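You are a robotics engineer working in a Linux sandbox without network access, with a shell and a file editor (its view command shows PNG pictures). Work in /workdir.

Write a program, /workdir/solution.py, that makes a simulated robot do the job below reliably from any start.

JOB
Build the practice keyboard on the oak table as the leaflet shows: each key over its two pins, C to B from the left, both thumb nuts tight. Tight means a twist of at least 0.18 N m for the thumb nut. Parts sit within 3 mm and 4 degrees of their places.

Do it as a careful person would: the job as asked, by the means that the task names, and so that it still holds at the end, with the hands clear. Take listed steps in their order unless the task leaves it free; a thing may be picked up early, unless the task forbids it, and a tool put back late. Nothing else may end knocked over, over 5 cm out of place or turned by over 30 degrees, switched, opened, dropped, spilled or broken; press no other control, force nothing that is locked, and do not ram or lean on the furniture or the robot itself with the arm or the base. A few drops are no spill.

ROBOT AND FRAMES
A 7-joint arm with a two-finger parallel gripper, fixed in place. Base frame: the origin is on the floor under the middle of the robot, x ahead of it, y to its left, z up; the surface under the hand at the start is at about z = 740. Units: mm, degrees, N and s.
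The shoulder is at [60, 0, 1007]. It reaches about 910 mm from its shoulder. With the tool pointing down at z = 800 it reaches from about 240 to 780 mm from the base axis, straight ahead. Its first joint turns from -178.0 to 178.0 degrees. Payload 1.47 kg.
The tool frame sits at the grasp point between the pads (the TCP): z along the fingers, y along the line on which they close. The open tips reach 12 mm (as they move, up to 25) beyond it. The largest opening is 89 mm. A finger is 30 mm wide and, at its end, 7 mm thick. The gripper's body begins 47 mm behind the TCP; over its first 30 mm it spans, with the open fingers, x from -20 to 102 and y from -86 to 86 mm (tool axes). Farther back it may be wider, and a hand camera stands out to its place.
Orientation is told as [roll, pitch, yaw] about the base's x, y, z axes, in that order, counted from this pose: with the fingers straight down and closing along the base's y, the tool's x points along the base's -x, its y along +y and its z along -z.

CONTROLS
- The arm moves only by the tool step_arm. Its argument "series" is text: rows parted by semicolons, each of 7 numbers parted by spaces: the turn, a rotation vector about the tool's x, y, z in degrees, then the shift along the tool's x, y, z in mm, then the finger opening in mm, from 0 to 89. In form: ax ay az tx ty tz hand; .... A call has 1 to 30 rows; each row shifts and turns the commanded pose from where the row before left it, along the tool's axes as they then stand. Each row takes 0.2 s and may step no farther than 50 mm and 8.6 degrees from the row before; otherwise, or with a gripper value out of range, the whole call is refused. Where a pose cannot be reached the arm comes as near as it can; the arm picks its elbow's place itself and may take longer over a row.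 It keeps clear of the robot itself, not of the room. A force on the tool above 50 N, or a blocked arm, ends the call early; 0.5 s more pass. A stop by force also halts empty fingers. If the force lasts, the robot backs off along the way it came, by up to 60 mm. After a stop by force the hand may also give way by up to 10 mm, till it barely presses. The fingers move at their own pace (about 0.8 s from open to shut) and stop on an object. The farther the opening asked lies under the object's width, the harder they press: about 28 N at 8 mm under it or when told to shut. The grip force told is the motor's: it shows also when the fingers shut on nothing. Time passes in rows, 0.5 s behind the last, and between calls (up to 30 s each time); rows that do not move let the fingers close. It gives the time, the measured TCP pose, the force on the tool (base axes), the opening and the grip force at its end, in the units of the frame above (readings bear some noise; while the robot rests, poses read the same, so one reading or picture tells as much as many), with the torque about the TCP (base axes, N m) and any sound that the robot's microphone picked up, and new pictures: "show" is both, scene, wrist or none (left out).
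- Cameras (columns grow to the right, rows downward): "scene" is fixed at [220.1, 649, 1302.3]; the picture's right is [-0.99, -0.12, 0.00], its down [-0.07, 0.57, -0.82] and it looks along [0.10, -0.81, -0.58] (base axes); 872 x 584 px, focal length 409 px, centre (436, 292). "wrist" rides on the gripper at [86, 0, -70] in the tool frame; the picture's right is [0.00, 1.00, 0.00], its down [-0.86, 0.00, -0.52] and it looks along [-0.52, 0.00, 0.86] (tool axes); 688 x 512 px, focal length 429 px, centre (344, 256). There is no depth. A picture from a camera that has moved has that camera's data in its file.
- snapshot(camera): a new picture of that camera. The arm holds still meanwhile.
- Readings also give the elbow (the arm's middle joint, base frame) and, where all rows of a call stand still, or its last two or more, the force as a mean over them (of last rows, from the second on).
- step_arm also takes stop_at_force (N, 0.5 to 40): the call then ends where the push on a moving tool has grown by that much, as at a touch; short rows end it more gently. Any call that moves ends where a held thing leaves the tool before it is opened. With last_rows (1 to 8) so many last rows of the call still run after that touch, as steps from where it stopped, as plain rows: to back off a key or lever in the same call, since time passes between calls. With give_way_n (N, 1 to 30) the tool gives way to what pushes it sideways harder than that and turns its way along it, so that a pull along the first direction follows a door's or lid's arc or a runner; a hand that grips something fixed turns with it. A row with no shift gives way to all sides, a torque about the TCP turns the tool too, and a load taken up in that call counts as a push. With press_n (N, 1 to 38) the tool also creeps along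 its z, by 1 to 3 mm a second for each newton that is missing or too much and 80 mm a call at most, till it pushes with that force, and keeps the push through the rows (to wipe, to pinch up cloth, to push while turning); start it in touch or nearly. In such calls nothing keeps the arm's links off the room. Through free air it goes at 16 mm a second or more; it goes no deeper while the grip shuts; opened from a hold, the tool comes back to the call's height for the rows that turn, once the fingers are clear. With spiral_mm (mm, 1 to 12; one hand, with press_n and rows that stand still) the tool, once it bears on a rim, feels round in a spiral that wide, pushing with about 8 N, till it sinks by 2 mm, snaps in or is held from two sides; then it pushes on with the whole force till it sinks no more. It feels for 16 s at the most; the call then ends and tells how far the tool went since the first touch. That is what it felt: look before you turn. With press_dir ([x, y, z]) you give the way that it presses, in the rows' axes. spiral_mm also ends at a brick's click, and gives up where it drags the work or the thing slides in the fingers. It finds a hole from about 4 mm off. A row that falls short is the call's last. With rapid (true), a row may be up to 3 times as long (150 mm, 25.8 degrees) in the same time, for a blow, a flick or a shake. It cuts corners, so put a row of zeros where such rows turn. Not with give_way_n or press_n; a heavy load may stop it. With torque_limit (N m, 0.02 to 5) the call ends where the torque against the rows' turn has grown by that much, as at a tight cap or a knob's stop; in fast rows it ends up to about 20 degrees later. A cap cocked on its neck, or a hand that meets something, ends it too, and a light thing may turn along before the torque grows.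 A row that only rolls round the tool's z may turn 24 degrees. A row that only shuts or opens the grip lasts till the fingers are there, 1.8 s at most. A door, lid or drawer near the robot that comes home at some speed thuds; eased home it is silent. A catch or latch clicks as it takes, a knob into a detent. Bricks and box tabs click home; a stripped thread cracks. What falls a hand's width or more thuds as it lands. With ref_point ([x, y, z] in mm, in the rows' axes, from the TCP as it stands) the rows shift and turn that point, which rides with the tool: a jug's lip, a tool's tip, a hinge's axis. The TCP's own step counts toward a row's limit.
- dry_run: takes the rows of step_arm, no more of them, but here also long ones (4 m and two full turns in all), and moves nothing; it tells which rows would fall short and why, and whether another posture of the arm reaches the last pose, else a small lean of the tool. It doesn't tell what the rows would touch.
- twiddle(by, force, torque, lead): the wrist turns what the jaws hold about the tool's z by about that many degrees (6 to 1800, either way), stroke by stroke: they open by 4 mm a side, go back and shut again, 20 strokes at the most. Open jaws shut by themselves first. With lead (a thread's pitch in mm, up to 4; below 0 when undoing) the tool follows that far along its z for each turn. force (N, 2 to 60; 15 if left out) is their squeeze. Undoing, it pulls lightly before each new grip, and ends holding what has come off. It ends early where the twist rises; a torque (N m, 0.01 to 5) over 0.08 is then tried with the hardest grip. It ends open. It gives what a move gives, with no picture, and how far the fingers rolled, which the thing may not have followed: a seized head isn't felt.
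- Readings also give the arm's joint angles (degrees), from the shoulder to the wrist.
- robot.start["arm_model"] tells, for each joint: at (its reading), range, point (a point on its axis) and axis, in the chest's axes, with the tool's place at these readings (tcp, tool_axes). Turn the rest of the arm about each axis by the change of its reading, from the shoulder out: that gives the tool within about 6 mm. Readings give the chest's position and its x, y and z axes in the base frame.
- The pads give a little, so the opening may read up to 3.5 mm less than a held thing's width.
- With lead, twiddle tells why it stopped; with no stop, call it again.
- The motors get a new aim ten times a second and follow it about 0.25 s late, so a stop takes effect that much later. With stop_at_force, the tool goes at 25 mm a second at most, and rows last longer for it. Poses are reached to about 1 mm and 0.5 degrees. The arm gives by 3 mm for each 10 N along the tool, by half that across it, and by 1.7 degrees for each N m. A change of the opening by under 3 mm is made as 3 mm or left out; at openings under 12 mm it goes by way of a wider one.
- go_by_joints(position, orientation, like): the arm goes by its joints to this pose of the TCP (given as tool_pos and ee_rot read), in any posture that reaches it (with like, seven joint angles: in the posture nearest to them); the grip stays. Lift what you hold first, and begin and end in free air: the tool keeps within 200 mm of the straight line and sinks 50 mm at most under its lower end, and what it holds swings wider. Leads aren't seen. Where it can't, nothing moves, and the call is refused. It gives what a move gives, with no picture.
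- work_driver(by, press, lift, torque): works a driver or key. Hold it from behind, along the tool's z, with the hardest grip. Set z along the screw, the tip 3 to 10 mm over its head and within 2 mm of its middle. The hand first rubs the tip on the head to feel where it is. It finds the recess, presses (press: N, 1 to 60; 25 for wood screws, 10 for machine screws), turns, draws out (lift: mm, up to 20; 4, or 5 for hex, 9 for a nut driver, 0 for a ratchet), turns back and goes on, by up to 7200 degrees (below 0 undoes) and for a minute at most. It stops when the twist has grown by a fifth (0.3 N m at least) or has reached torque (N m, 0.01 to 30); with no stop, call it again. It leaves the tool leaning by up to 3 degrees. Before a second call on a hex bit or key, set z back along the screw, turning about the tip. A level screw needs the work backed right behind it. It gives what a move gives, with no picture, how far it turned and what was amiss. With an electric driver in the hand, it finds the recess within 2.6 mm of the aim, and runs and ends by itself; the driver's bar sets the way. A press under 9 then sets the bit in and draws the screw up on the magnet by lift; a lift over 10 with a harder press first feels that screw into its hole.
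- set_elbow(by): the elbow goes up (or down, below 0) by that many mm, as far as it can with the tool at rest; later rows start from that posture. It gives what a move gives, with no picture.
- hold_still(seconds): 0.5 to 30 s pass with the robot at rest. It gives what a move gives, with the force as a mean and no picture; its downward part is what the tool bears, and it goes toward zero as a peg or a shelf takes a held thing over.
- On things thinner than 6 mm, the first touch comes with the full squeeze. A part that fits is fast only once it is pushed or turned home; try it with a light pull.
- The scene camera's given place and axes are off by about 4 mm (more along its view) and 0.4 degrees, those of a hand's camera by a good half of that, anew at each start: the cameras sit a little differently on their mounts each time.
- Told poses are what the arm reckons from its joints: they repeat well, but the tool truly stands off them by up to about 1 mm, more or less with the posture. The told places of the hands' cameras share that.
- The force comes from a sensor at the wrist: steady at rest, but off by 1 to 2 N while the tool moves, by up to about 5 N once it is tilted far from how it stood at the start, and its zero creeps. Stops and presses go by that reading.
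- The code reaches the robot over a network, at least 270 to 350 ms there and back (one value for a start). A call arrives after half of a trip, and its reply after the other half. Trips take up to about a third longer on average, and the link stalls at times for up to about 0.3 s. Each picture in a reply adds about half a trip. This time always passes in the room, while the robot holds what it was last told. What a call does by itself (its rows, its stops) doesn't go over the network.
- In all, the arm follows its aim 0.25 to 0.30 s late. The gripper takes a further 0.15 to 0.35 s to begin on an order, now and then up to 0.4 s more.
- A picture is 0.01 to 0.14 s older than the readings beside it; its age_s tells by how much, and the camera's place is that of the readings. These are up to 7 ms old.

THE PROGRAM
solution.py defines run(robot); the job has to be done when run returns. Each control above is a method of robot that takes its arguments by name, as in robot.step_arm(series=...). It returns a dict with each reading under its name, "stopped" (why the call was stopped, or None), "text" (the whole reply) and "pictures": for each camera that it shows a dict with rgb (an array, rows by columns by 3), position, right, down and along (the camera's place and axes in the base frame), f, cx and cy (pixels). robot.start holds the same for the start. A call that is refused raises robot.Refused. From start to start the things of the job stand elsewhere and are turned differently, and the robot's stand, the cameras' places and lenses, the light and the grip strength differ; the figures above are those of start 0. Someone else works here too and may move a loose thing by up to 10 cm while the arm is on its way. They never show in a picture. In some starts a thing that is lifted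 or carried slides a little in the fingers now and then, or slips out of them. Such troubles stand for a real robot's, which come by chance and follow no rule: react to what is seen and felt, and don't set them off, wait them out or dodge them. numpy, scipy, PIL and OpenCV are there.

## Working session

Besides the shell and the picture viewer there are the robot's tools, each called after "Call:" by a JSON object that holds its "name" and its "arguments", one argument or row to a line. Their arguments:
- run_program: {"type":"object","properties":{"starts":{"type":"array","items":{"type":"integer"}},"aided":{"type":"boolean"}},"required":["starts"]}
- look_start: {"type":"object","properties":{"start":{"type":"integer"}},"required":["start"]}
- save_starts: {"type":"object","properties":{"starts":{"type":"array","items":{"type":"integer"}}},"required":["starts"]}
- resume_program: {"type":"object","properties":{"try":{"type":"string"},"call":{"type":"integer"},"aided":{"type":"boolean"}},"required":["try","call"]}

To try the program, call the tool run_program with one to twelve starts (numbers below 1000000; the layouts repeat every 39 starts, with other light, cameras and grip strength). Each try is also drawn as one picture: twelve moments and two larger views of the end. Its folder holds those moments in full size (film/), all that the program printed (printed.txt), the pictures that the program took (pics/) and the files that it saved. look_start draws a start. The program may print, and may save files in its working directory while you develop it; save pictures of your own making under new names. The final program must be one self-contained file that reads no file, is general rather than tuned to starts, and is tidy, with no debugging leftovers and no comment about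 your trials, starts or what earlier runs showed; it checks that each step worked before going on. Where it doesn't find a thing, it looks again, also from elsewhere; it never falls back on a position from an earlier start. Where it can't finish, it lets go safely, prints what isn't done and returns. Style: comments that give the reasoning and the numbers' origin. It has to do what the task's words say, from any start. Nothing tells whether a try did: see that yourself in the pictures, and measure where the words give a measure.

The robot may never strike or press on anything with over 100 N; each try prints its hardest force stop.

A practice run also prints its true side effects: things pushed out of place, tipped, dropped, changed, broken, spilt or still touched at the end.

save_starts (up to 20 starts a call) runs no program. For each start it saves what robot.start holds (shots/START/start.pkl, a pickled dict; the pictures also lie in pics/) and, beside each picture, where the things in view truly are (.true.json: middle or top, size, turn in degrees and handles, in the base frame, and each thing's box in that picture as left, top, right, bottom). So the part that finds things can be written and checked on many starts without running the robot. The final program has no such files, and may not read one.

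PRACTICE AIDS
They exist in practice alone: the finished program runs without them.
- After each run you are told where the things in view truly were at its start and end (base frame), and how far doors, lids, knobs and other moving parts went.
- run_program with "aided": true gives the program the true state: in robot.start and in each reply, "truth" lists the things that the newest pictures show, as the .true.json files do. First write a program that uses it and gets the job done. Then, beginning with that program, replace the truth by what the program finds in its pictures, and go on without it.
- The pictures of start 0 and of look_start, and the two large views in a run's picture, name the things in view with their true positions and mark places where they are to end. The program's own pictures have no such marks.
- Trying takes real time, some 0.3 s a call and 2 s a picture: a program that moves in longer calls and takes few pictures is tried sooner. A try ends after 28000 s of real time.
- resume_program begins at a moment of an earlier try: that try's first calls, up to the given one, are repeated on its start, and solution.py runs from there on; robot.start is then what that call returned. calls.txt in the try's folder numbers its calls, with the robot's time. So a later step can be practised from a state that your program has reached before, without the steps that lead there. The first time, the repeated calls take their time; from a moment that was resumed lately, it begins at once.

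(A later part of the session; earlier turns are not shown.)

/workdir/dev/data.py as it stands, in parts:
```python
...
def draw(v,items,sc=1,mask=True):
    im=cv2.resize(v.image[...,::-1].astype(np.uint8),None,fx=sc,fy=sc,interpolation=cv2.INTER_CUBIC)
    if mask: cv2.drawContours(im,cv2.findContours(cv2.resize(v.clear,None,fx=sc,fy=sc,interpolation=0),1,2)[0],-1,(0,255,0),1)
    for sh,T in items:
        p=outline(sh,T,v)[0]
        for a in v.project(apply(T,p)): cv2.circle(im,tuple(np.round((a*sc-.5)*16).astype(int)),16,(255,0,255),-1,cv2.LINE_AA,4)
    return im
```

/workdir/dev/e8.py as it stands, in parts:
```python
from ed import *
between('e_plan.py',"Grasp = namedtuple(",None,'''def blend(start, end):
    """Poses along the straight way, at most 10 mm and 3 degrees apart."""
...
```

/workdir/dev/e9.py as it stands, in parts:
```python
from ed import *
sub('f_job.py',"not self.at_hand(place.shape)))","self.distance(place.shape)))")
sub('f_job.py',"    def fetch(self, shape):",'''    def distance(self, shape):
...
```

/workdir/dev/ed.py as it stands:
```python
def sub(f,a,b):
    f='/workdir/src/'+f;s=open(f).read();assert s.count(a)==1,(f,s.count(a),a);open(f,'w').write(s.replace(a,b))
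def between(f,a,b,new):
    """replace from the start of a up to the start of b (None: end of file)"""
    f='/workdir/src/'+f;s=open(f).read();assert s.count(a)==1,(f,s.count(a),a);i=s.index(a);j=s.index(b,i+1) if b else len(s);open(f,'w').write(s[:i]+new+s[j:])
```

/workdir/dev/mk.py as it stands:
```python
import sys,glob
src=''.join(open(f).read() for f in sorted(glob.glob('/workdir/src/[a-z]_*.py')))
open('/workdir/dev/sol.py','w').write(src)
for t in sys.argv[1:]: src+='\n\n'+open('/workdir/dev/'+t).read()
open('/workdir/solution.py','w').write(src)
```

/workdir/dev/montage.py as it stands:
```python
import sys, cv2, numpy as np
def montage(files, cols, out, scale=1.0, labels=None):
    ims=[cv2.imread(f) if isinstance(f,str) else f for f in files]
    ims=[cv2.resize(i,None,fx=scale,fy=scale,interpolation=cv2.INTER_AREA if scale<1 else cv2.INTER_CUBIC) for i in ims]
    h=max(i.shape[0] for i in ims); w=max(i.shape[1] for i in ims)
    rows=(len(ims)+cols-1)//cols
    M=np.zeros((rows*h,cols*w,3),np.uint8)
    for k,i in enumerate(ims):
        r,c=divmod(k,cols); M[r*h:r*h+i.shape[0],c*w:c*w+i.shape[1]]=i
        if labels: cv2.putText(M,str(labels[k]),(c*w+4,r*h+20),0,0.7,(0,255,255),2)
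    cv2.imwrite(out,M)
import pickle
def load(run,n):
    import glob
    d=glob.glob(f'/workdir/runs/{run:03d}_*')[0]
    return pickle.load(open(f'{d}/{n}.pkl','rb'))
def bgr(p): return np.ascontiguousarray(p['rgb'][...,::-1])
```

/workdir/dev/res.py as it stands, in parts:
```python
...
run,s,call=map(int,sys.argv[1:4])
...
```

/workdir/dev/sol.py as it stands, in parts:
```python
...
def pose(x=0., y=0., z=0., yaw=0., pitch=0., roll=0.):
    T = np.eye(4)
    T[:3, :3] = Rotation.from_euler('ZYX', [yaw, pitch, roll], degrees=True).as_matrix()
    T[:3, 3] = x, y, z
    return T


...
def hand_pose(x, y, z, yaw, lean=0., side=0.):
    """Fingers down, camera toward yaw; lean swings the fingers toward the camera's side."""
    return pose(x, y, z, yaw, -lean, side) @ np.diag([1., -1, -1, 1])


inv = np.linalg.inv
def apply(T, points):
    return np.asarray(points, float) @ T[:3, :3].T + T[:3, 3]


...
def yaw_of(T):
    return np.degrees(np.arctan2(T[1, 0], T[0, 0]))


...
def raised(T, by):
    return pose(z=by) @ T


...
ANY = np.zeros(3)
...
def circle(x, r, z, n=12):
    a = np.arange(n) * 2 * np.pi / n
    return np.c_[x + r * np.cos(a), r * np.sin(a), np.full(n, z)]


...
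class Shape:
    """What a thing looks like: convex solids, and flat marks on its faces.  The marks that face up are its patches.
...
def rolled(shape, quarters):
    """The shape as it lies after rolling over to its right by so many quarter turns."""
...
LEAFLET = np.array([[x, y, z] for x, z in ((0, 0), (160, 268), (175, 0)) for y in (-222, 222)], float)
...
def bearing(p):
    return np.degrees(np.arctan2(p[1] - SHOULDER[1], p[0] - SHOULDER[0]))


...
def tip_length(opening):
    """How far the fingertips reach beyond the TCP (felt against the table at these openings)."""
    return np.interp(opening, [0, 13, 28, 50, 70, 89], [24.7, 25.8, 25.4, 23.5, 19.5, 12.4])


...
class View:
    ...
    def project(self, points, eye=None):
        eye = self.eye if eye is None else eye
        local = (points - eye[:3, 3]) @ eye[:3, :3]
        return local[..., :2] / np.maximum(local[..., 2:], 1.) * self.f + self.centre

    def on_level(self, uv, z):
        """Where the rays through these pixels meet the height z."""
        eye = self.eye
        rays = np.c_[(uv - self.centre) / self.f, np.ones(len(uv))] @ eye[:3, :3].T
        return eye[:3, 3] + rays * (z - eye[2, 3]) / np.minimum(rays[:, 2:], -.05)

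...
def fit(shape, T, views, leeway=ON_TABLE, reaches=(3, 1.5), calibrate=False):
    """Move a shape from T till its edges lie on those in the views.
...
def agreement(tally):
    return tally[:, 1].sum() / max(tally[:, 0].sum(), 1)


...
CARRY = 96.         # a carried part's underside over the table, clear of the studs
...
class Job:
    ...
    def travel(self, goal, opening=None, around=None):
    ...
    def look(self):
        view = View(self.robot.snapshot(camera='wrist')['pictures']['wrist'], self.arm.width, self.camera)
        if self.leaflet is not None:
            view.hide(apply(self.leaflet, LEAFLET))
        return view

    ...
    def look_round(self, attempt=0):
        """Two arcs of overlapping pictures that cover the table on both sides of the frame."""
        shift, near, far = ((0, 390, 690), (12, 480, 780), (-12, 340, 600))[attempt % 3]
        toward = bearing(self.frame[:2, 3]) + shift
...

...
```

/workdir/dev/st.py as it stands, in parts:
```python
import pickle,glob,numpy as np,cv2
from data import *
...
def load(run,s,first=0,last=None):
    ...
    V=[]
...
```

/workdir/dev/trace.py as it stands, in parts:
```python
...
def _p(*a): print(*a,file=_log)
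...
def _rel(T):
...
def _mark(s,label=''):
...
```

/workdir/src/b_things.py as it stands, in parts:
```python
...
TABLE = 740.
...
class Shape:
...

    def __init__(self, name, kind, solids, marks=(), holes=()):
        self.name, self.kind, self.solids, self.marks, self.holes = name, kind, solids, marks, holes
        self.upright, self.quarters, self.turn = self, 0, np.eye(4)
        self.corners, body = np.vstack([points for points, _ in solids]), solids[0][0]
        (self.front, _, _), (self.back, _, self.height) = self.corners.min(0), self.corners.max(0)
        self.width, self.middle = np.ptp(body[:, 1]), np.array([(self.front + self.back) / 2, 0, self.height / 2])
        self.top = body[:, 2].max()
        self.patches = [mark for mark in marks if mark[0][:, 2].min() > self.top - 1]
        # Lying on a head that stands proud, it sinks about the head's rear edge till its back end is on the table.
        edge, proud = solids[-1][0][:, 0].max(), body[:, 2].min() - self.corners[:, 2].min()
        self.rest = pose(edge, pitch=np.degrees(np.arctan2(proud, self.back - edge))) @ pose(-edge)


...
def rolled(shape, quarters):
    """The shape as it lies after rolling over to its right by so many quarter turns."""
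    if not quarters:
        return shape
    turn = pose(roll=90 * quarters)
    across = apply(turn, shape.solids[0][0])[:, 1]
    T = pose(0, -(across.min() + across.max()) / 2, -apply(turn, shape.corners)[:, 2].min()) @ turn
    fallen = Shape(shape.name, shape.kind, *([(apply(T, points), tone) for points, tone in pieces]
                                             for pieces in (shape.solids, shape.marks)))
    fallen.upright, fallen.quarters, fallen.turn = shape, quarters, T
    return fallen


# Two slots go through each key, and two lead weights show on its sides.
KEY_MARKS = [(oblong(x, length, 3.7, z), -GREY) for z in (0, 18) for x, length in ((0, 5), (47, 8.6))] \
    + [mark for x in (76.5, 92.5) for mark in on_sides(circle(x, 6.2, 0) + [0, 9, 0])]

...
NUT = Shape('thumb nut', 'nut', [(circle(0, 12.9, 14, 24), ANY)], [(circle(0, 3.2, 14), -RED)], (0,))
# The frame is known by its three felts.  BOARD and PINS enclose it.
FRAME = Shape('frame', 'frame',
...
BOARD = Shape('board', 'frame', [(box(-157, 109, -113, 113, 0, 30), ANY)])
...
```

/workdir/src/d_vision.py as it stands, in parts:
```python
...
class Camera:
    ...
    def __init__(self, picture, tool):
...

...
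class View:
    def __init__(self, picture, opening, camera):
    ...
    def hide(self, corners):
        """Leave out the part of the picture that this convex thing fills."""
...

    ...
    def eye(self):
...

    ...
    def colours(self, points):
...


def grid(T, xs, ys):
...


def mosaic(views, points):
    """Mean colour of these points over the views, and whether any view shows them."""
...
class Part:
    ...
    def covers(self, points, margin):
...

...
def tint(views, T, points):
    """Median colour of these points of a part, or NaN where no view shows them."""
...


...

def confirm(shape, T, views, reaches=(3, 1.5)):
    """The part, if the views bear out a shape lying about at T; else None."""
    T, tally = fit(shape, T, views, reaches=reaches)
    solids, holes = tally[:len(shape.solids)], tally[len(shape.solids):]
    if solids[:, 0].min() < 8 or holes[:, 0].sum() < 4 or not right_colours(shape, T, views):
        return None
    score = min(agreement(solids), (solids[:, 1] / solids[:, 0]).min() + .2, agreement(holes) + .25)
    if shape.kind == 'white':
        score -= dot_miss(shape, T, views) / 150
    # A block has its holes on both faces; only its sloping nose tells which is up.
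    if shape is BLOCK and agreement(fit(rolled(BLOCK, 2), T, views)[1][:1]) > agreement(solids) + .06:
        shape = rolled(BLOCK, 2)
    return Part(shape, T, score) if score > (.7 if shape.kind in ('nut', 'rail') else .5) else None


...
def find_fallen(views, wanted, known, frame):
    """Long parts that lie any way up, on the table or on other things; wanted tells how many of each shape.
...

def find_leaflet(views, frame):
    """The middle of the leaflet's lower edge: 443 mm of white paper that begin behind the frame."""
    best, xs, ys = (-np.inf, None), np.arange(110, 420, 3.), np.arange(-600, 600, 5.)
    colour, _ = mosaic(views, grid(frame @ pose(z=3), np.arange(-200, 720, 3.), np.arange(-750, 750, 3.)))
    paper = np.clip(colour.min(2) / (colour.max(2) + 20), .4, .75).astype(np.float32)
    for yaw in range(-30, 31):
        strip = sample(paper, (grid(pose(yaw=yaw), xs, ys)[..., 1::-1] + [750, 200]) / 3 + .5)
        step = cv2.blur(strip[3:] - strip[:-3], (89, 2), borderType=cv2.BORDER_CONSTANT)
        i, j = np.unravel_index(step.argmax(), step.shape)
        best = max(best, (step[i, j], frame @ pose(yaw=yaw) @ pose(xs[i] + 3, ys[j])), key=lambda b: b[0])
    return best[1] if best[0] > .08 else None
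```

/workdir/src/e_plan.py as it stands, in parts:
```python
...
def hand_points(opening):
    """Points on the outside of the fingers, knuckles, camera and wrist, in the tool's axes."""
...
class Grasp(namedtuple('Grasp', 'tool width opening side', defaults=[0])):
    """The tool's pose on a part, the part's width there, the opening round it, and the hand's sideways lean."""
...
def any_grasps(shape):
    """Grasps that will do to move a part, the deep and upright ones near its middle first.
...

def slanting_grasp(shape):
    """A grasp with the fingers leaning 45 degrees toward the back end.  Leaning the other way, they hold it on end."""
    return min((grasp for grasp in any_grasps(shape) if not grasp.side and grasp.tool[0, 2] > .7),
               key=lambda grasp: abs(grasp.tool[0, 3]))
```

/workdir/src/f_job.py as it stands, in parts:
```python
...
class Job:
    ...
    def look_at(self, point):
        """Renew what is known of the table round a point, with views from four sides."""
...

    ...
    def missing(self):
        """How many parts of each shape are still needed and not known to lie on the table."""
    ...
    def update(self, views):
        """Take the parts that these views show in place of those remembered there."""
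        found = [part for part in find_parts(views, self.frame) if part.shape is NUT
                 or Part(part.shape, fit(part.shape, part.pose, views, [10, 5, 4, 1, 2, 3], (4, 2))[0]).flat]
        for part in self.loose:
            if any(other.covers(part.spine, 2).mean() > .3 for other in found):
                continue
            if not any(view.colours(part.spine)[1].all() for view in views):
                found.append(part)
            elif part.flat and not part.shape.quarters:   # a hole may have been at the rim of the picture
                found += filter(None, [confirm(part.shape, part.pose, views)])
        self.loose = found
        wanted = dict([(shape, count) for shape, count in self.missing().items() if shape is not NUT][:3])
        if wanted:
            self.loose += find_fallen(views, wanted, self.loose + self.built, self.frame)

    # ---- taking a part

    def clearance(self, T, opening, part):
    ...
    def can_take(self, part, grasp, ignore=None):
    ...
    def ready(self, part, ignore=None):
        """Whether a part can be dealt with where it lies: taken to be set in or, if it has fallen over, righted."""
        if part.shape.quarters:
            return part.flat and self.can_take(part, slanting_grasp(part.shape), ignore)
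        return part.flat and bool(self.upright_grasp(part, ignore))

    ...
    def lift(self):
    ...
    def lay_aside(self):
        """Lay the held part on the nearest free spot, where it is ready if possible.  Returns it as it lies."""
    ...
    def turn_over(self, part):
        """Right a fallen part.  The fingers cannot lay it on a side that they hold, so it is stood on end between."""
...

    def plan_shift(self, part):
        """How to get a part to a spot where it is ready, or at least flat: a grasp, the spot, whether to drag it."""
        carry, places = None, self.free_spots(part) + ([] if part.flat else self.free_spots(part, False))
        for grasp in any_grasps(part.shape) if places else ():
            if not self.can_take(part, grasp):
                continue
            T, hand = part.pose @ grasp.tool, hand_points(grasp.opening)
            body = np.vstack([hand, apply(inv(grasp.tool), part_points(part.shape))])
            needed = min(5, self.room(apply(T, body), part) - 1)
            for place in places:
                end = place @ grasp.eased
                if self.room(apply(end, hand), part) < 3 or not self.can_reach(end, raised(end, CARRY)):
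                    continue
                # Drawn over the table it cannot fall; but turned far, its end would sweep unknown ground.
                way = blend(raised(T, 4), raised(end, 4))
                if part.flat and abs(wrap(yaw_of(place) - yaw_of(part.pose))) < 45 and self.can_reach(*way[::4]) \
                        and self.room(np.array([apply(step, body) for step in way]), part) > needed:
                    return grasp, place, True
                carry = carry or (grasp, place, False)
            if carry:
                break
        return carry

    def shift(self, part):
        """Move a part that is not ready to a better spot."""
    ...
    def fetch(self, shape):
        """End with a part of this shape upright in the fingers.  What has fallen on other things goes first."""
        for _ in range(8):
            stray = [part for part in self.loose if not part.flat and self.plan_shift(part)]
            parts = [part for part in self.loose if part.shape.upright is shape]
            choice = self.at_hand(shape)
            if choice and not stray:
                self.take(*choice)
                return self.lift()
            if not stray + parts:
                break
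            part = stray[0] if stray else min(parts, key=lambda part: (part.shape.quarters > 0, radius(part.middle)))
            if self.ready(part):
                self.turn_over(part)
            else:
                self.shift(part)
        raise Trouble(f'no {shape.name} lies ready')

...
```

View /workdir/view/a.png

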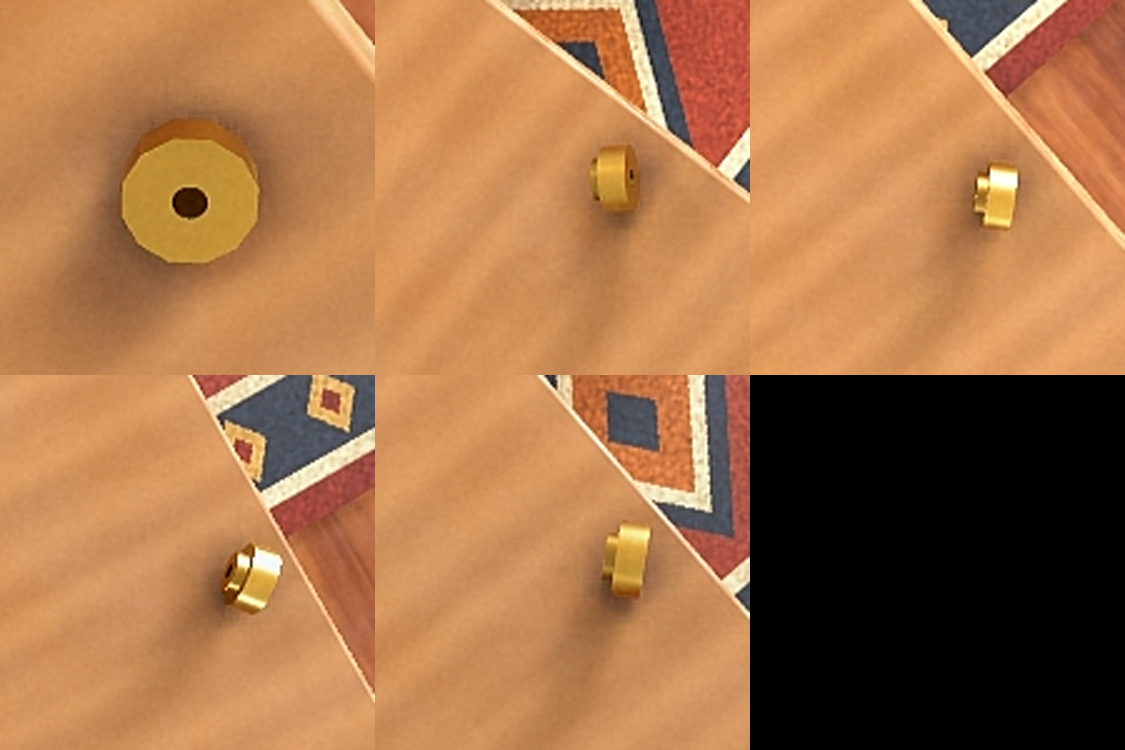

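```bash
cd /workdir/dev; cat > nutg.py <<'E'
from st import *
S,V=load(38,84,93,97)
def body(h,rc): return Shape('n','nut',[(np.vstack([circle(0,12.9,z,16) for z in (h,14)]),ANY),(np.vstack([circle(0,rc,z,16) for z in (0,h)]),ANY)])
p=apply(S['frame'],[-69,-409,0])
res=[]
c=V[1].on_level(V[1].project(apply(S['frame'],[[-69,-409,7]]))+[[(1000-750)/2.5-75,197/2.5-75]],753)[0];print(c,p)
for h in (3,4,5):
  for rc in (6.5,7.5,8.5,9.5):
    sh=rolled(body(h,rc),1);b=(0,)
    for yaw in range(0,360,30):
        T,t=fit(sh,pose(*c[:2],740,yaw),V,[10,10,1e-3,1e-3,1e-3,20],(6,3,1.5))
        if agreement(t)>b[0]: b=(agreement(t),T,t)
    print(h,rc,round(b[0],3),b[1][:2,3].round(1),round(yaw_of(b[1])),b[2].tolist());res.append((b[0],sh,b[1]))
_,sh,T=max(res,key=lambda r:r[0]);I=[]
for v in V:
    u=v.project(T[:3,3]+[0,0,13]).astype(int)*8;I.append(draw(v,[(sh,T)],8,False)[u[1]-170:u[1]+170,u[0]-150:u[0]+150])
cv2.imwrite('/workdir/view/a.png',np.hstack(I))
E
python nutg.py
```

```text
[664.24791425  20.58172365 753.        ] [664.65245798  44.88081504 739.54082432]
3 6.5 0.8 [665.2  22. ] -4 [[67.0, 50.0], [18.0, 18.0]]
3 7.5 0.747 [665.1  22. ] -4 [[64.0, 49.0], [23.0, 16.0]]
3 8.5 0.713 [665.   21.8] -3 [[62.0, 50.0], [25.0, 12.0]]
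3 9.5 0.652 [665.1  21.9] -4 [[60.0, 44.0], [29.0, 14.0]]
4 6.5 0.758 [665.1  21.5] -5 [[67.0, 53.0], [32.0, 22.0]]
4 7.5 0.711 [665.1  21.5] -4 [[64.0, 50.0], [33.0, 19.0]]
4 8.5 0.667 [665.1  21.6] -4 [[62.0, 49.0], [34.0, 15.0]]
4 9.5 0.642 [665.1  21.5] -4 [[60.0, 46.0], [35.0, 15.0]]
5 6.5 0.745 [664.8  21.1] -6 [[67.0, 52.0], [35.0, 24.0]]
5 7.5 0.7 [665.2  21.1] -4 [[64.0, 48.0], [36.0, 22.0]]
5 8.5 0.633 [665.2  21.1] -4 [[62.0, 45.0], [36.0, 17.0]]
5 9.5 0.604 [665.4  21. ] -4 [[60.0, 40.0], [36.0, 18.0]]
```

View /workdir/view/a.png

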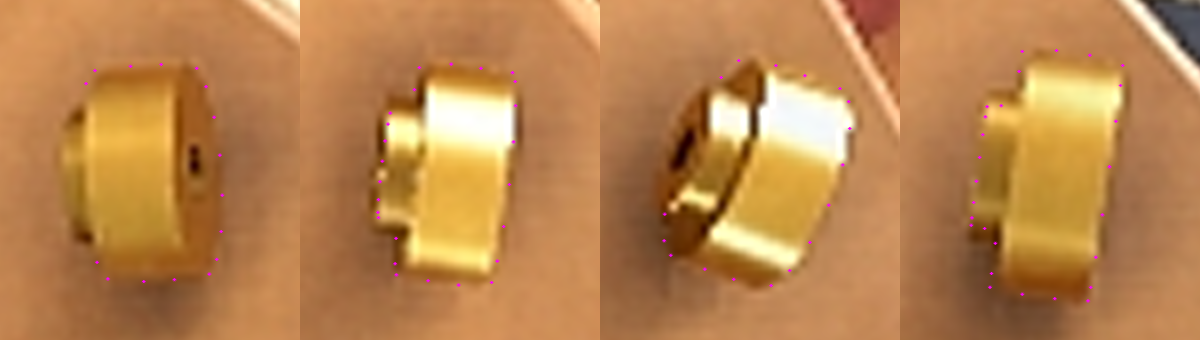

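```bash
cd /workdir/dev; cat > /tmp/e.py <<'E'
from ed import *
sub('b_things.py','''    def __init__(self, name, kind, solids, marks=(), holes=()):
        self.name, self.kind, self.solids, self.marks, self.holes = name, kind, solids, marks, holes
        self.upright, self.quarters, self.turn = self, 0, np.eye(4)
''','''    def __init__(self, name, kind, solids, marks=(), holes=(), upright=None, quarters=0, turn=np.eye(4)):
        self.name, self.kind, self.solids, self.marks, self.holes = name, kind, solids, marks, holes
        # For a thing that has fallen over: its upright shape, by how many quarters it has turned, and that turn.
        self.upright, self.quarters, self.turn = upright or self, quarters, turn
''')
between('b_things.py','''    fallen = Shape(shape.name''','''

# Two slots''','''    solids, marks = ([(apply(T, points), tone) for points, tone in pieces] for pieces in (shape.solids, shape.marks))
    return Shape(shape.name, shape.kind, solids, marks, (), shape, quarters, T)
''')
sub('b_things.py','''# The frame is known''','''# Under its disc of 10 mm is a collar of 4 mm.  On its rim, the nut has the collar toward x.
NUT_ON_RIM = Shape(NUT.name, NUT.kind,
                   [(apply(pose(z=12.9, pitch=90), np.vstack([circle(0, r, x, 16) for x in ends])), ANY)
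                    for r, ends in ((12.9, (-5, 5)), (7, (5, 9)))], upright=NUT, quarters=1)
NUT_UPTURNED = Shape(NUT.name, NUT.kind, [(circle(0, 12.9, 10, 24), ANY)], NUT.marks, upright=NUT, quarters=2)
# The frame is known''')
sub('d_vision.py','''def find_leaflet(''','''def brass_spots(views, z):
    """The places at this height that are yellowest against their surroundings."""
    xs, ys = np.arange(-300, 1000, 3.), np.arange(-800, 1000, 3.)
    colour, seen = mosaic(views, grid(pose(z=z), xs, ys))
    yellow = ((colour[..., 1] - colour[..., 2]) / (colour[..., 0] + 30)).astype(np.float32)
    excess = (cv2.GaussianBlur(yellow, (0, 0), 1.5) - cv2.GaussianBlur(yellow, (0, 0), 6)) \\
        * cv2.erode(seen.astype(np.uint8), np.ones((9, 9)))
    peaks = np.argwhere((excess > .02) & (excess == cv2.dilate(excess, np.ones((9, 9)))))
    return [np.array([xs[i], ys[j], z]) for i, j in sorted(peaks, key=lambda ij: -excess[tuple(ij)])]


def find_tumbled(views, count, known):
    """So many nuts that stand on their rims."""
    found = []
    for spot in [spot for spot in brass_spots(views, TABLE + 18) if not any(p.covers(spot, 3) for p in known)][:20]:
        fits = [fit(NUT_ON_RIM, pose(*spot[:2], TABLE, yaw), views, [10, 10, 1e-3, 1e-3, 1e-3, 20], (6, 3, 1.5))
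                for yaw in range(0, 360, 30)]
        T, tally = max(fits, key=lambda fitted: agreement(fitted[1]))
        if agreement(tally) > .55 and tally[:, 0].sum() > 35:
            found.append(Part(NUT_ON_RIM, T, agreement(tally)))
    return sorted(found, key=lambda part: -part.score)[:count]


def find_leaflet(''')
sub('e_plan.py','''def slanting_grasp(shape):''','''def tipping_grasps(shape):
    """Grasps across a fallen nut's disc, each with the pose in which the hand leaves it a quarter turn on.

    The hand can lean 60 degrees with the camera on top, 30 with it underneath.  From its rim a nut need only be
    tipped past 50 degrees.  The disc's middle lies just inside the fingertips, at the corner that ends lowest.
    """
    first, last, middle, inside, turns = {1: (-15, 60, 12.9, 6, (0, 13, -13)),
                                          2: (60, -30, 5, 3, sorted(range(-150, 181, 30), key=abs))}[shape.quarters]
    fingers, back = hand_points(NUT.width), pose(z=inside - tip_length(NUT.width))
    take, leave = hand_pose(0, 0, middle, 180, first) @ back, hand_pose(0, 0, 0, 0, last) @ back
    take = take @ pose((1.5 - apply(take, fingers)[:, 2].min()) / take[2, 0])
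    leave = raised(leave, 1.5 - apply(leave, fingers)[:, 2].min())
    return [(Grasp(pose(yaw=turn) @ take, NUT.width, 38), leave) for turn in turns]


def slanting_grasp(shape):''')
f='f_job.py'
sub(f,'''            self.loose += find_fallen(views, wanted, self.loose + self.built, self.frame)
''','''            self.loose += find_fallen(views, wanted, self.loose + self.built, self.frame)
        if self.missing()[NUT]:
            self.loose += find_tumbled(views, self.missing()[NUT], self.loose + [Part(BOARD, self.frame)])
''')
sub(f,'''        if part.shape.quarters:
            return''','''        if part.shape.quarters and part.shape.upright is NUT:
            return any(self.can_take(part, grasp, ignore) for grasp, _ in tipping_grasps(part.shape))
        if part.shape.quarters:
            return''')
sub(f,'''    def plan_shift(''','''    def tip_over(self, nut):
        """Turn a fallen nut a quarter nearer to upright."""
        grasp, leave = next(pair for pair in tipping_grasps(nut.shape) if self.can_take(nut, pair[0]))
        self.take(nut, grasp)
        self.lift()
        self.held = Part(NUT, inv(leave))
        self.look_at(self.lay_aside().middle)

    def plan_shift(''')
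sub(f,'''            if self.ready(part):
                self.turn_over(part)
            else:
                self.shift(part)
''','''            if not self.ready(part):
                self.shift(part)
            elif part.shape.upright is NUT:
                self.tip_over(part)
            else:
                self.turn_over(part)
''')
sub('d_vision.py','''    return Part(shape, T, score) if score >''','''    if shape is NUT and upturned(T, views):
        shape, T = NUT_UPTURNED, T @ pose(yaw=180)
    return Part(shape, T, score) if score >''')
sub('d_vision.py','''def confirm(''','''def upturned(T, views):
    """Whether the nut at T has its collar up.  Its disc's face then lies 4 mm under the mouth of its hole."""
    T, _ = fit(NUT, T, views, [10, 10, 10, 1e-3, 1e-3, 1e-3])
    return False


def confirm(''')
E
PYTHONPATH=. python /tmp/e.py; python mk.py trace.py; python - <<'E'
from st import *
import time
for a,b in ((93,97),(97,106),(106,110),(110,119),(123,132)):
    S,V=load(38,84,a,b);t=time.time()
    sp=brass_spots(V,758);print([p[:2].round().tolist() for p in sp[:6]],len(sp),[i for i,p in enumerate(sp) if np.hypot(p[0]-665,p[1]-22)<15])
    print([(p.pose[:2,3].round(),round(yaw_of(p.pose)),round(p.score,2)) for p in find_tumbled(V,5,[Part(BOARD,S['frame'])])],time.time()-t)
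for sh in NUT_ON_RIM,NUT_UPTURNED:
    g,l=tipping_grasps(sh)[0];print(g.tool.round(2),l.round(2),len(any_grasps(sh)),sh.rest.round(2),Part(sh,pose(z=740)).flat)
E
```

```text
[[969.0, -140.0], [999.0, -113.0], [945.0, -164.0], [918.0, -137.0], [681.0, 385.0], [663.0, 22.0]] 145 [5]
[(array([665.,  22.]), 86, np.float64(0.76)), (array([806., -27.]), -14, np.float64(0.58))] 2.4510953426361084
[[318.0, 298.0], [972.0, -56.0], [603.0, 532.0], [999.0, -32.0], [945.0, -29.0], [663.0, 22.0]] 262 [5]
[(array([665.,  22.]), 86, np.float64(0.9))] 4.513715744018555
[[321.0, 304.0], [804.0, -164.0], [666.0, 22.0], [699.0, -56.0], [285.0, 343.0], [726.0, -83.0]] 121 [2]
[] 2.1921780109405518
[[933.0, 16.0], [648.0, 571.0], [846.0, -221.0], [-57.0, 823.0], [762.0, -140.0], [-24.0, 856.0]] 270 [11]
[(array([665.,  21.]), 85, np.float64(0.83)), (array([683., 385.]), -143, np.float64(0.7)), (array([786., -66.]), -95, np.float64(0.56))] 4.423343896865845
[[960.0, -137.0], [933.0, -164.0], [768.0, 1.0], [321.0, 304.0], [906.0, -137.0], [987.0, -110.0]] 294 [16]
[(array([664.,  21.]), 85, np.float64(0.79)), (array([595., 593.]), -110, np.float64(0.62))] 4.446152448654175
[[ -0.97   0.     0.26 -11.46]
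 [  0.     1.    -0.     0.  ]
 [ -0.26  -0.    -0.97  29.97]
 [  0.     0.     0.     1.  ]] [[  0.5    0.     0.87 -16.85]
 [  0.    -1.     0.     0.  ]
 [  0.87   0.    -0.5   27.22]
 [  0.     0.     0.     1.  ]] 52 [[1. 0. 0. 0.]
 [0. 1. 0. 0.]
 [0. 0. 1. 0.]
 [0. 0. 0. 1.]] True
[[-0.5   0.   -0.87 13.1 ]
 [ 0.    1.    0.   -0.  ]
 [ 0.87  0.   -0.5  27.22]
 [ 0.    0.    0.    1.  ]] [[ 0.87  0.   -0.5  11.23]
 [ 0.   -1.    0.    0.  ]
 [-0.5   0.   -0.87 31.05]
 [ 0.    0.    0.    1.  ]] 0 [[1. 0. 0. 0.]
 [0. 1. 0. 0.]
 [0. 0. 1. 0.]
 [0. 0. 0. 1.]] True
```

```bash
cd /workdir/dev; cat > /tmp/e.py <<'E'
from ed import *
between('d_vision.py','def brass_spots(','def find_leaflet(','''def brass_spots(views, z):
    """Places at this height that are yellower than the plain wood round them, the yellowest first."""
    xs, ys = np.arange(-300, 1000, 3.), np.arange(-800, 1000, 3.)
    colour, seen = mosaic(views, grid(pose(z=z), xs, ys))
    r, g, b = np.moveaxis(colour.astype(np.float32) + 4, 2, 0)
    yellow = (g - b) / (r + 30)
    excess = cv2.GaussianBlur(yellow, (0, 0), 1.5) - cv2.GaussianBlur(yellow, (0, 0), 6)
    wood = cv2.blur((seen & (abs(g / r - .7) < .15) & (abs(b / r - .45) < .2)).astype(np.float32), (21, 21))
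    peaks = np.argwhere((excess > .03) & (wood > .6) & (excess == cv2.dilate(excess, np.ones((9, 9)))))
    return [np.array([xs[i], ys[j], z]) for i, j in sorted(peaks, key=lambda ij: -excess[tuple(ij)])]


def find_tumbled(views, count, known):
    """So many nuts that stand on their rims."""
    found = []
    for spot in [spot for spot in brass_spots(views, TABLE + 18) if not any(p.covers(spot, 3) for p in known)][:12]:
        fits = [fit(NUT_ON_RIM, pose(*spot[:2], TABLE, yaw), views, [10, 10, 1e-3, 1e-3, 1e-3, 20], (6, 3, 1.5))
                for yaw in range(0, 360, 30)]
        T, tally = max(fits, key=lambda fitted: agreement(fitted[1]))
        if agreement(tally) > .45 and tally[:, 0].sum() > 15:
            found.append(Part(NUT_ON_RIM, T, agreement(tally)));found[-1].tally=tally
    return sorted(found, key=lambda part: -part.score)[:count]


''')
E
PYTHONPATH=. python /tmp/e.py; python mk.py trace.py; cat > nt.py <<'E'
from st import *
import time
for a,b in ((93,97),(97,106),(106,110),(110,119),(119,123),(123,132),(132,136),(136,145)):
    S,V=load(38,84,a,b);t=time.time()
    for v in V: v.hide(apply(S['leaflet'],LEAFLET))
    sp=brass_spots(V,758);print(a,len(sp),[i for i,p in enumerate(sp) if np.hypot(p[0]-665,p[1]-22)<15],sum(v.colours(np.array([[665,22,753.]]))[1][0] for v in V))
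    print('   ',*[(p.pose[:2,3].round().tolist(),round(yaw_of(p.pose)),float(round(p.score,2)),p.tally.astype(int).tolist(),tint(V,p.pose,[[x,y,25] for x in(-2,2) for y in (-4,0,4)]).round().tolist()) for p in find_tumbled(V,5,[Part(BOARD,S['frame'])])])
E
python nt.py
```

```text
Traceback (most recent call last):
  File "/workdir/dev/nt.py", line 1, in <module>
    from st import *
  File "/workdir/dev/st.py", line 2, in <module>
    from data import *
  File "/workdir/dev/data.py", line 12, in <module>
    from sol import *
  File "/workdir/dev/sol.py", line 17, in <module>
    from scipy.spatial.transform import Rotation
  File "scipy/spatial/_ckdtree.pyx", line 11, in init scipy.spatial._ckdtree
  File "/workdir/dev/nt.py", line 4, in <module>
    S,V=load(38,84,a,b);t=time.time()
        ^^^^
NameError: name 'load' is not defined. Did you mean: 'float'?
```

```bash
cd /workdir/dev; mv nt.py nutt.py; rm -rf __pycache__/nt.*; python nutt.py
```

```text
93 53 [0] 4
    ([665.0, 22.0], 86, 0.76, [[65, 52], [33, 22]], [233.0, 182.0, 73.0]) ([926.0, -255.0], -131, 0.52, [[16, 6], [5, 5]], [178.0, 116.0, 69.0])
97 86 [0] 2
    ([665.0, 22.0], 86, 0.9, [[32, 28], [9, 9]], [244.0, 204.0, 95.0]) ([90.0, 839.0], 109, 0.68, [[13, 7], [6, 6]], [77.0, 53.0, 25.0]) ([4.0, 838.0], -127, 0.45, [[28, 12], [14, 7]], [184.0, 125.0, 63.0])
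106 27 [0] 1
    ([665.0, 22.0], 86, 0.87, [[23, 20], [8, 7]], [235.0, 180.0, 71.0]) ([759.0, -185.0], 111, 0.65, [[17, 11], [0, 0]], [181.0, 109.0, 63.0]) ([699.0, -119.0], 103, 0.64, [[17, 10], [5, 4]], [190.0, 115.0, 75.0]) ([426.0, -374.0], -29, 0.5, [[12, 6], [6, 3]], [234.0, 170.0, 120.0])
110 102 [0] 2
    ([665.0, 21.0], 85, 0.83, [[32, 30], [10, 5]], [235.0, 181.0, 71.0]) ([44.0, 810.0], 89, 0.56, [[16, 9], [0, 0]], [200.0, 135.0, 62.0]) ([55.0, 778.0], 68, 0.54, [[16, 8], [8, 5]], [232.0, 158.0, 67.0]) ([-29.0, 762.0], 80, 0.5, [[17, 6], [7, 6]], [194.0, 131.0, 58.0]) ([-227.0, 169.0], -42, 0.47, [[11, 1], [8, 8]], [118.0, 71.0, 37.0])
119 25 [] 0
    ([347.0, -405.0], 146, 0.49, [[21, 12], [14, 5]], [167.0, 103.0, 60.0]) ([530.0, -176.0], 158, 0.48, [[38, 19], [12, 5]], [183.0, 117.0, 75.0]) ([378.0, -416.0], 58, 0.48, [[21, 10], [0, 0]], [219.0, 154.0, 111.0])
123 118 [0] 2
    ([664.0, 21.0], 85, 0.79, [[29, 21], [9, 9]], [212.0, 166.0, 68.0]) ([245.0, -167.0], -67, 0.65, [[12, 6], [5, 5]], [183.0, 122.0, 69.0]) ([124.0, 827.0], -36, 0.58, [[16, 6], [8, 8]], [135.0, 93.0, 51.0]) ([915.0, -256.0], -95, 0.56, [[16, 9], [0, 0]], [173.0, 112.0, 67.0]) ([223.0, -100.0], 53, 0.49, [[29, 13], [6, 4]], [133.0, 78.0, 43.0])
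132 41 [0] 1
    ([665.0, 21.0], 85, 0.86, [[16, 15], [6, 4]], [215.0, 163.0, 64.0]) ([408.0, -362.0], -77, 0.62, [[21, 13], [0, 0]], [190.0, 117.0, 67.0]) ([323.0, 263.0], 88, 0.53, [[17, 9], [0, 0]], [130.0, 123.0, 96.0])
136 93 [0] 2
    ([665.0, 22.0], 86, 0.88, [[32, 27], [9, 9]], [226.0, 197.0, 94.0]) ([6.0, 837.0], -133, 0.49, [[28, 13], [13, 7]], [188.0, 126.0, 61.0]) ([-130.0, 335.0], -12, 0.45, [[14, 6], [8, 4]], [146.0, 85.0, 48.0])
```

```bash
cd /workdir/dev; cat > /tmp/e.py <<'E'
from ed import *
sub('d_vision.py','''        if agreement(tally) > .45 and tally[:, 0].sum() > 15:
            found.append(Part(NUT_ON_RIM, T, agreement(tally)));found[-1].tally=tally
''','''        r, g, b = tint(views, T, [[x, y, 24] for x in (-2, 2) for y in range(-8, 9, 2)])
        if agreement(tally) > .6 and tally[1, 0] > 3 and g > .7 * r and g - b > .33 * r:
            found.append(Part(NUT_ON_RIM, T, agreement(tally)))
''')
sub('d_vision.py','''known)][:12]:''','''known)][:6]:''')
E
PYTHONPATH=. python /tmp/e.py; cat >> trace.py <<'E'
_ft=find_tumbled
def find_tumbled(views,*a):
    P=_ft(views,*a);_p('   tumbled','views',[v.index for v in views],*['%s %.2f'%(_rel(p.pose),p.score) for p in P]);return P
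E
cat > x8.py <<'E'
def _test(s):
    def show(): _p('   LOOSE',[(p.shape.quarters,_rel(p.pose)) for p in s.loose])
    s.look_at(np.array([665,22.]));show()
    s.tip_over(s.loose[0]);show();_mark(s,'upright')
    # upright -> rim, by the grasp for an upturned nut
    g,leave=tipping_grasps(NUT_UPTURNED)[0];nut=s.loose[0]
    s.take(nut,Grasp(pose(yaw=180,z=4)@g.tool,g.width,g.opening));s.lift();s.held=Part(NUT,inv(leave));s.look_at(s.lay_aside().middle);show();_mark(s,'rim')
    # rim -> upturned
    nut=s.loose[0];g,leave=tipping_grasps(NUT_ON_RIM)[0]
    s.take(nut,Grasp(pose(yaw=180)@g.tool,g.width,g.opening));s.lift();s.held=Part(NUT,inv(leave));s.look_at(s.lay_aside().middle);show();_mark(s,'upturned')
    for yaw in (0,120,-120):
        nut=s.loose[0];s.travel(hand_pose(*nut.pose[:2,3],TABLE+28+CARRY,bearing(nut.middle)+yaw),50);s.look()
    s.look_round(0)
Job.build=_test
E
python res.py 38 84 558 x8.py
```

```text
(no output)
```

Call:
{"name": "resume_program", "arguments": {
  "try": "038_start84",
  "call": 558
}}

```text
start 84: the program crashed; ended at 1115 s after 8 calls; force stops 0; side effects: none; picture: runs/039_start84/film.png
truly, at the start (base frame, mm): red dot key middle [159.0, 576.0, 749.0], turned -130.0 degrees; orange dot key middle [349.0, 802.0, 749.0], turned -127.0 degrees; yellow dot key middle [51.0, 477.0, 749.0], turned 36.0 degrees; green dot key middle [207.0, 595.0, 749.0], turned 45.0 degrees; blue dot key middle [131.0, 477.0, 749.0], turned 45.0 degrees; purple dot key middle [276.0, 651.0, 749.0], turned 30.0 degrees; pink dot key middle [163.0, 509.0, 749.0], turned 45.0 degrees; sharp key middle [451.0, 50.0, 755.0], turned -137.0 degrees; sharp key middle [487.0, 104.0, 755.0], turned -132.0 degrees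; sharp key middle [531.0, 118.0, 755.0], turned -140.0 degrees; sharp key middle [534.0, 168.0, 755.0], turned -134.0 degrees; sharp key middle [592.0, 186.0, 755.0], turned 42.0 degrees; end block middle [628.0, 216.0, 756.0], turned -133.0 degrees; end block middle [697.0, 264.0, 756.0], turned -134.0 degrees; key rail middle [255.0, 291.0, 747.0], turned -43.0 degrees; thumb nut middle [582.0, -1.0, 747.0], turned -16.0 degrees
truly, at the end (base frame, mm): red dot key middle [359.0, 416.0, 778.0], turned -45.0 degrees; orange dot key middle [273.0, 657.0, 749.0], turned -147.0 degrees; yellow dot key middle [392.0, 383.0, 778.0], turned -45.0 degrees; green dot key middle [408.0, 367.0, 778.0], turned -45.0 degrees; blue dot key middle [425.0, 350.0, 778.0], turned -45.0 degrees; purple dot key middle [441.0, 334.0, 778.0], turned -46.0 degrees; pink dot key middle [458.0, 317.0, 778.0], turned -46.0 degrees; sharp key middle [383.0, 428.0, 784.0], turned -45.0 degrees; sharp key middle [403.0, 408.0, 784.0], turned -45.0 degrees; sharp key middle [432.0, 379.0, 784.0], turned -46.0 degrees; sharp key middle [451.0, 359.0, 784.0], turned -46.0 degrees; sharp key middle [470.0, 341.0, 784.0], turned -45.0 degrees; end block middle [339.0, 436.0, 773.0], turned -45.0 degrees; end block middle [478.0, 297.0, 773.0], turned -45.0 degrees; key rail middle [255.0, 290.0, 747.0], turned -44.0 degrees; thumb nut middle [346.0, 442.0, 810.0], turned 42.0 degrees
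Traceback (most recent call last):
  File "solution.py", line 1658, in run
    try: _run(_Robot(robot))
         ~~~~^^^^^^^^^^^^^^^
  File "solution.py", line 1555, in run
    job.build()
    ~~~~~~~~~^^
  File "solution.py", line 1580, in _test
    s.tip_over(s.loose[0]);show();_mark(s,'upright')
    ~~~~~~~~~~^^^^^^^^^^^^
  File "solution.py", line 1261, in tip_over
    grasp, leave = next(pair for pair in tipping_grasps(nut.shape) if self.can_take(nut, pair[0]))
                                         ~~~~~~~~~~~~~~^^^^^^^^^^^
  File "solution.py", line 925, in tipping_grasps
    first, last, middle, inside, turns = {1: (-15, 60, 12.9, 6, (0, 13, -13)),
                                         ~~~~~~~~~~~~~~~~~~~~~~~~~~~~~~~~~~~~~
KeyError: 0
```

```bash
cd /workdir/dev; grep "nut at call" ../runs/038_start29/trace.txt; cat > x8.py <<'E'
def _test(s):
    def show(): _p('   LOOSE',[(p.shape.quarters,_rel(p.pose)) for p in s.loose])
    def turn(nut,g,leave): s.take(nut,g);s.lift();s.held=Part(NUT,inv(leave));s.look_at(s.lay_aside().middle);show()
    # upright -> rim, by the grasp for an upturned nut
    nut=s.loose[0]
    for g,leave in tipping_grasps(NUT_UPTURNED):
        g=Grasp(pose(yaw=180,z=4)@g.tool,g.width,g.opening)
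        if s.can_take(nut,g): break
    turn(nut,g,leave);_mark(s,'rim')
    nut=[p for p in s.loose if p.shape.quarters][0];s.tip_over(nut);show();_mark(s,'upright')
    nut=s.loose[-1]
    for g,leave in tipping_grasps(NUT_UPTURNED):
        g=Grasp(pose(yaw=180,z=4)@g.tool,g.width,g.opening)
        if s.can_take(nut,g): break
    turn(nut,g,leave);_mark(s,'rim')
    # rim -> upturned
    nut=[p for p in s.loose if p.shape.quarters][0];g,leave=tipping_grasps(NUT_ON_RIM)[0]
    turn(nut,Grasp(pose(yaw=180)@g.tool,g.width,g.opening),leave);_mark(s,'upturned')
    for nut in s.loose:
      for yaw in (0,120,-120):
        s.travel(hand_pose(*nut.pose[:2,3],TABLE+28+CARRY,bearing(nut.middle)+yaw),50);s.look()
    s.look_round(0)
Job.build=_test
E
c=$(grep "left thumb nut at call" ../runs/038_start29/trace.txt | awk '{print $NF}'); python res.py 38 29 $c x8.py
```

```text
== left thumb nut at call 391
== right thumb nut at call 422
```

Call:
{"name": "resume_program", "arguments": {
  "try": "038_start29",
  "call": 391
}}

```text
start 29: the program ran to its end; ended at 1021 s after 149 calls; force stops 0; side effects: none; picture: runs/040_start29/film.png
truly, at the start (base frame, mm): red dot key middle [487.0, 423.0, 749.0], turned 4.0 degrees; orange dot key middle [771.0, 391.0, 749.0], turned 99.0 degrees; yellow dot key middle [315.0, 382.0, 749.0], turned 4.0 degrees; green dot key middle [539.0, 395.0, 749.0], turned 0.0 degrees; blue dot key middle [370.0, 389.0, 749.0], turned 5.0 degrees; purple dot key middle [602.0, 377.0, 749.0], turned -7.0 degrees; pink dot key middle [432.0, 397.0, 749.0], turned -3.0 degrees; sharp key middle [323.0, -131.0, 755.0], turned 178.0 degrees; sharp key middle [363.0, -126.0, 755.0], turned -180.0 degrees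; sharp key middle [396.0, -108.0, 755.0], turned 180.0 degrees; sharp key middle [453.0, -109.0, 755.0], turned -176.0 degrees; sharp key middle [492.0, -126.0, 755.0], turned -180.0 degrees; end block middle [537.0, -138.0, 756.0], turned 178.0 degrees; end block middle [623.0, -135.0, 756.0], turned -176.0 degrees; key rail middle [298.0, 122.0, 747.0], turned -91.0 degrees; thumb nut middle [330.0, -287.0, 747.0], turned 37.0 degrees
truly, at the end (base frame, mm): red dot key middle [498.0, 190.0, 778.0], turned -90.0 degrees; orange dot key middle [498.0, 167.0, 778.0], turned -90.0 degrees; yellow dot key middle [498.0, 144.0, 778.0], turned -90.0 degrees; green dot key middle [498.0, 120.0, 778.0], turned -90.0 degrees; blue dot key middle [497.0, 97.0, 778.0], turned -90.0 degrees; purple dot key middle [498.0, 73.0, 778.0], turned -90.0 degrees; pink dot key middle [498.0, 49.0, 778.0], turned -90.0 degrees; sharp key middle [523.0, 181.0, 784.0], turned -90.0 degrees; sharp key middle [524.0, 153.0, 784.0], turned -90.0 degrees; sharp key middle [523.0, 112.0, 784.0], turned -91.0 degrees; sharp key middle [523.0, 85.0, 784.0], turned -91.0 degrees; sharp key middle [523.0, 58.0, 784.0], turned -90.0 degrees; end block middle [498.0, 218.0, 773.0], turned -89.0 degrees; end block middle [499.0, 23.0, 773.0], turned -90.0 degrees; key rail middle [506.0, 121.0, 796.0], turned -90.0 degrees; thumb nut middle [323.0, -125.0, 747.0], turned 112.0 degrees
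The keyboard is built.
```

```bash
cd /workdir/dev; grep "LOOSE\|TROUBLE\|tumbled\|parts\|==\|fit \|feel<\|grip<close" ../runs/040_start29/trace.txt | cut -c1-210; python - <<'E'
from st import *
S,V=load(40,29)
print([(i,v.label) for i,v in enumerate(V)])
E
```

```text
   fit thumb nut take<turn (-190.69 -406.97 0.64 | -47.24 -0.00 0.00) moved [0.75 0.16 0.  ] [-0.   -0.   -0.57] [[48, 48], [24, 24]]
#398 t698  feel<close_on<take (-193.62 -395.01 31.94 | -77.49 -59.90 0.00) F 0.5 -0.7 1.1 M 0.16 0.09 -0.1 w 38.0 0.0 q -16 11 -8 159 -123 52 171
#399 t700  grip<close_on<take (-193.22 -394.21 31.94 | -77.49 -59.90 0.00) F 0.6 -0.9 1.2 M 0.17 0.11 -0.15 w 25.5 28.1 q -16 11 -8 159 -123 52 171
#405 t715  feel<put_down<lay_aside (-198.32 -262.50 29.74 | -92.09 30.00 0.00) F 0.2 -0.5 1.1 M 0.04 0.04 0.03 w 25.5 27.9 q -40 7 -1 147 30 50 25 stopped in row 14: the force on the tool changed by as much as 
   !! TROUBLE it found no way there; nothing moved travel<overlook<look_at
   !! TROUBLE it found no way there; nothing moved travel<overlook<look_at
   !! TROUBLE it found no way there; nothing moved travel<overlook<look_at
   parts 1 thu(390,-259,-38)1.00
   tumbled views [1, 2, 3, 4] (-219.90 -240.31 0.64 | 92.14 -0.00 -0.00) 0.78
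   LOOSE [(0, '(-132.10 -379.15 0.64 | -38.24 -0.00 0.00)'), (1, '(-219.90 -240.31 0.64 | 92.14 -0.00 -0.00)')]
== rim at call 421
   fit thumb nut take<tip_over (-219.64 -240.70 0.64 | 88.58 -0.00 -0.00) moved [-0.39 -0.24  0.  ] [ 0.    0.   -3.56] [[40, 40], [0, 0]]
#427 t764  feel<close_on<take (-220.01 -251.67 30.64 | -91.59 15.00 -0.30) F 0.2 -0.8 0.7 M 0.11 0.04 0.02 w 37.6 0.1 q -35 -5 0 160 21 35 37
#428 t766  grip<close_on<take (-220.01 -251.77 30.84 | -91.59 14.90 -0.30) F 0.2 -0.7 0.9 M 0.08 0.04 0.02 w 25.5 28.1 q -35 -5 0 160 21 35 37
#434 t781  feel<put_down<lay_aside (-196.78 -234.10 26.84 | -92.79 -59.90 0.60) F 0.9 -0.6 1.6 M 0.19 0.06 -0.15 w 25.5 28.1 q 13 14 0 154 -68 63 169 stopped in row 14: the force on the tool changed by as much 
   !! TROUBLE it found no way there; nothing moved travel<overlook<look_at
   !! TROUBLE it found no way there; nothing moved travel<overlook<look_at
   !! TROUBLE it found no way there; nothing moved travel<overlook<look_at
   parts 2 thu(324,-125,-25)1.00 thu(390,-259,-38)1.00
   LOOSE [(0, '(-197.96 -245.06 0.64 | -25.43 -0.00 0.00)'), (0, '(-132.21 -379.24 0.64 | -38.29 -0.00 0.00)')]
== upright at call 454
   fit thumb nut take<turn (-131.44 -379.37 0.64 | -39.15 -0.00 0.00) moved [ 0.69  0.37 -0.  ] [ 0.   -0.   -0.86] [[48, 48], [24, 24]]
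#460 t854  feel<close_on<take (-136.28 -367.59 31.04 | -69.29 -60.00 -179.90) F 0.5 -0.8 0.9 M 0.14 0.1 -0.09 w 38.0 0.1 q -12 13 -6 154 -124 51 170
#461 t856  grip<close_on<take (-136.18 -367.39 31.04 | -69.29 -59.90 0.10) F 0.6 -0.8 0.9 M 0.15 0.12 -0.1 w 25.8 27.8 q -12 13 -6 154 -124 51 170
#467 t871  feel<put_down<lay_aside (-124.29 -239.51 29.64 | -90.09 29.80 0.00) F 0.4 -0.7 0.8 M 0.06 0.04 0.03 w 25.8 27.6 q -30 13 -2 138 33 50 31 stopped in row 14: the force on the tool changed by as much as
   !! TROUBLE it found no way there; nothing moved travel<overlook<look_at
   parts 1 thu(324,-125,-25)1.00
   tumbled views [11, 12, 13, 14] (-128.49 -218.18 0.64 | 89.85 -0.00 -0.00) 0.81
   LOOSE [(0, '(-197.63 -244.82 0.64 | -25.38 -0.00 0.00)'), (1, '(-128.49 -218.18 0.64 | 89.85 -0.00 -0.00)')]
== rim at call 481
   fit thumb nut take<turn (-128.92 -218.86 0.64 | 91.47 -0.00 -0.00) moved [-0.68  0.43 -0.  ] [-0.   -0.    1.63] [[37, 35], [0, 0]]
#487 t912  feel<close_on<take (-129.44 -207.60 29.94 | 91.41 15.00 0.20) F 0.5 -1.1 0.7 M 0.17 0.08 -0.03 w 37.6 0.0 q -6 1 -4 155 -37 24 -68
#488 t914  grip<close_on<take (-129.24 -207.50 30.14 | 91.41 15.00 0.20) F 0.8 -0.9 0.5 M 0.14 0.11 -0.04 w 25.8 27.5 q -6 1 -4 155 -36 24 -68
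#494 t928  feel<put_down<lay_aside (-124.59 -245.01 25.74 | 89.91 -60.20 -179.90) F 0.0 -0.1 1.2 M 0.0 0.0 0.02 w 25.8 28.1 q -43 34 0 118 39 80 -160 stopped in row 14: the force on the tool changed by as much 
   !! TROUBLE it found no way there; nothing moved travel<overlook<look_at
   parts 1 thu(324,-125,-25)1.00
   tumbled views [16, 17, 18, 19]
   LOOSE [(0, '(-197.78 -244.83 0.64 | -25.41 -0.00 0.00)')]
== upturned at call 510
   !! TROUBLE it found no way there; nothing moved travel<overlook<look_round
[(0, 'take'), (1, 'overlook'), (2, 'overlook'), (3, 'overlook'), (4, 'overlook'), (5, 'take'), (6, 'overlook'), (7, 'overlook'), (8, 'overlook'), (9, 'overlook'), (10, 'take'), (11, 'overlook'), (12, 'overlook'), (13, 'overlook'), (14, 'overlook'), (15, 'take'), (16, 'overlook'), (17, 'overlook'), (18, 'overlook'), (19, 'overlook'), (20, '_test'), (21, '_test'), (22, '_test'), (23, 'overlook'), (24, 'overlook'), (25, 'overlook'), (26, 'overlook'), (27, 'overlook'), (28, 'overlook'), (29, 'overlook'), (30, 'overlook'), (31, 'overlook')]
```

```bash
cd /workdir/dev; python - <<'E'
from st import *
S,V=load(40,29,16,32)
p=apply(S['frame'],[-124.5,-234,10]);I=[]
for v in V:
    u,seen=v.project(p),v.colours(p[None])[1][0]
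    if not seen: continue
    k=np.linalg.norm(v.eye[:3,3]-p)/v.f*7
    M=np.array([[k,0,140-k*u[0]],[0,k,140-k*u[1]]]);I.append(cv2.warpAffine(v.image[...,::-1].astype(np.uint8),M,(280,280),flags=cv2.INTER_CUBIC))
    H=v.on_level(v.holes,754);print(v.label,np.linalg.norm(H-p,axis=1).min().round(1))
I=I[:8]
while len(I)%4: I.append(I[0]*0)
cv2.imwrite('/workdir/view/a.png',np.vstack([np.hstack(I[i:i+4]) for i in range(0,len(I),4)]))
E
```

```text
overlook 4.7
overlook 4.8
overlook 4.8
overlook 4.9
_test 4.7
_test 4.7
_test 4.8
overlook 4.7
overlook 4.8
overlook 4.7
```

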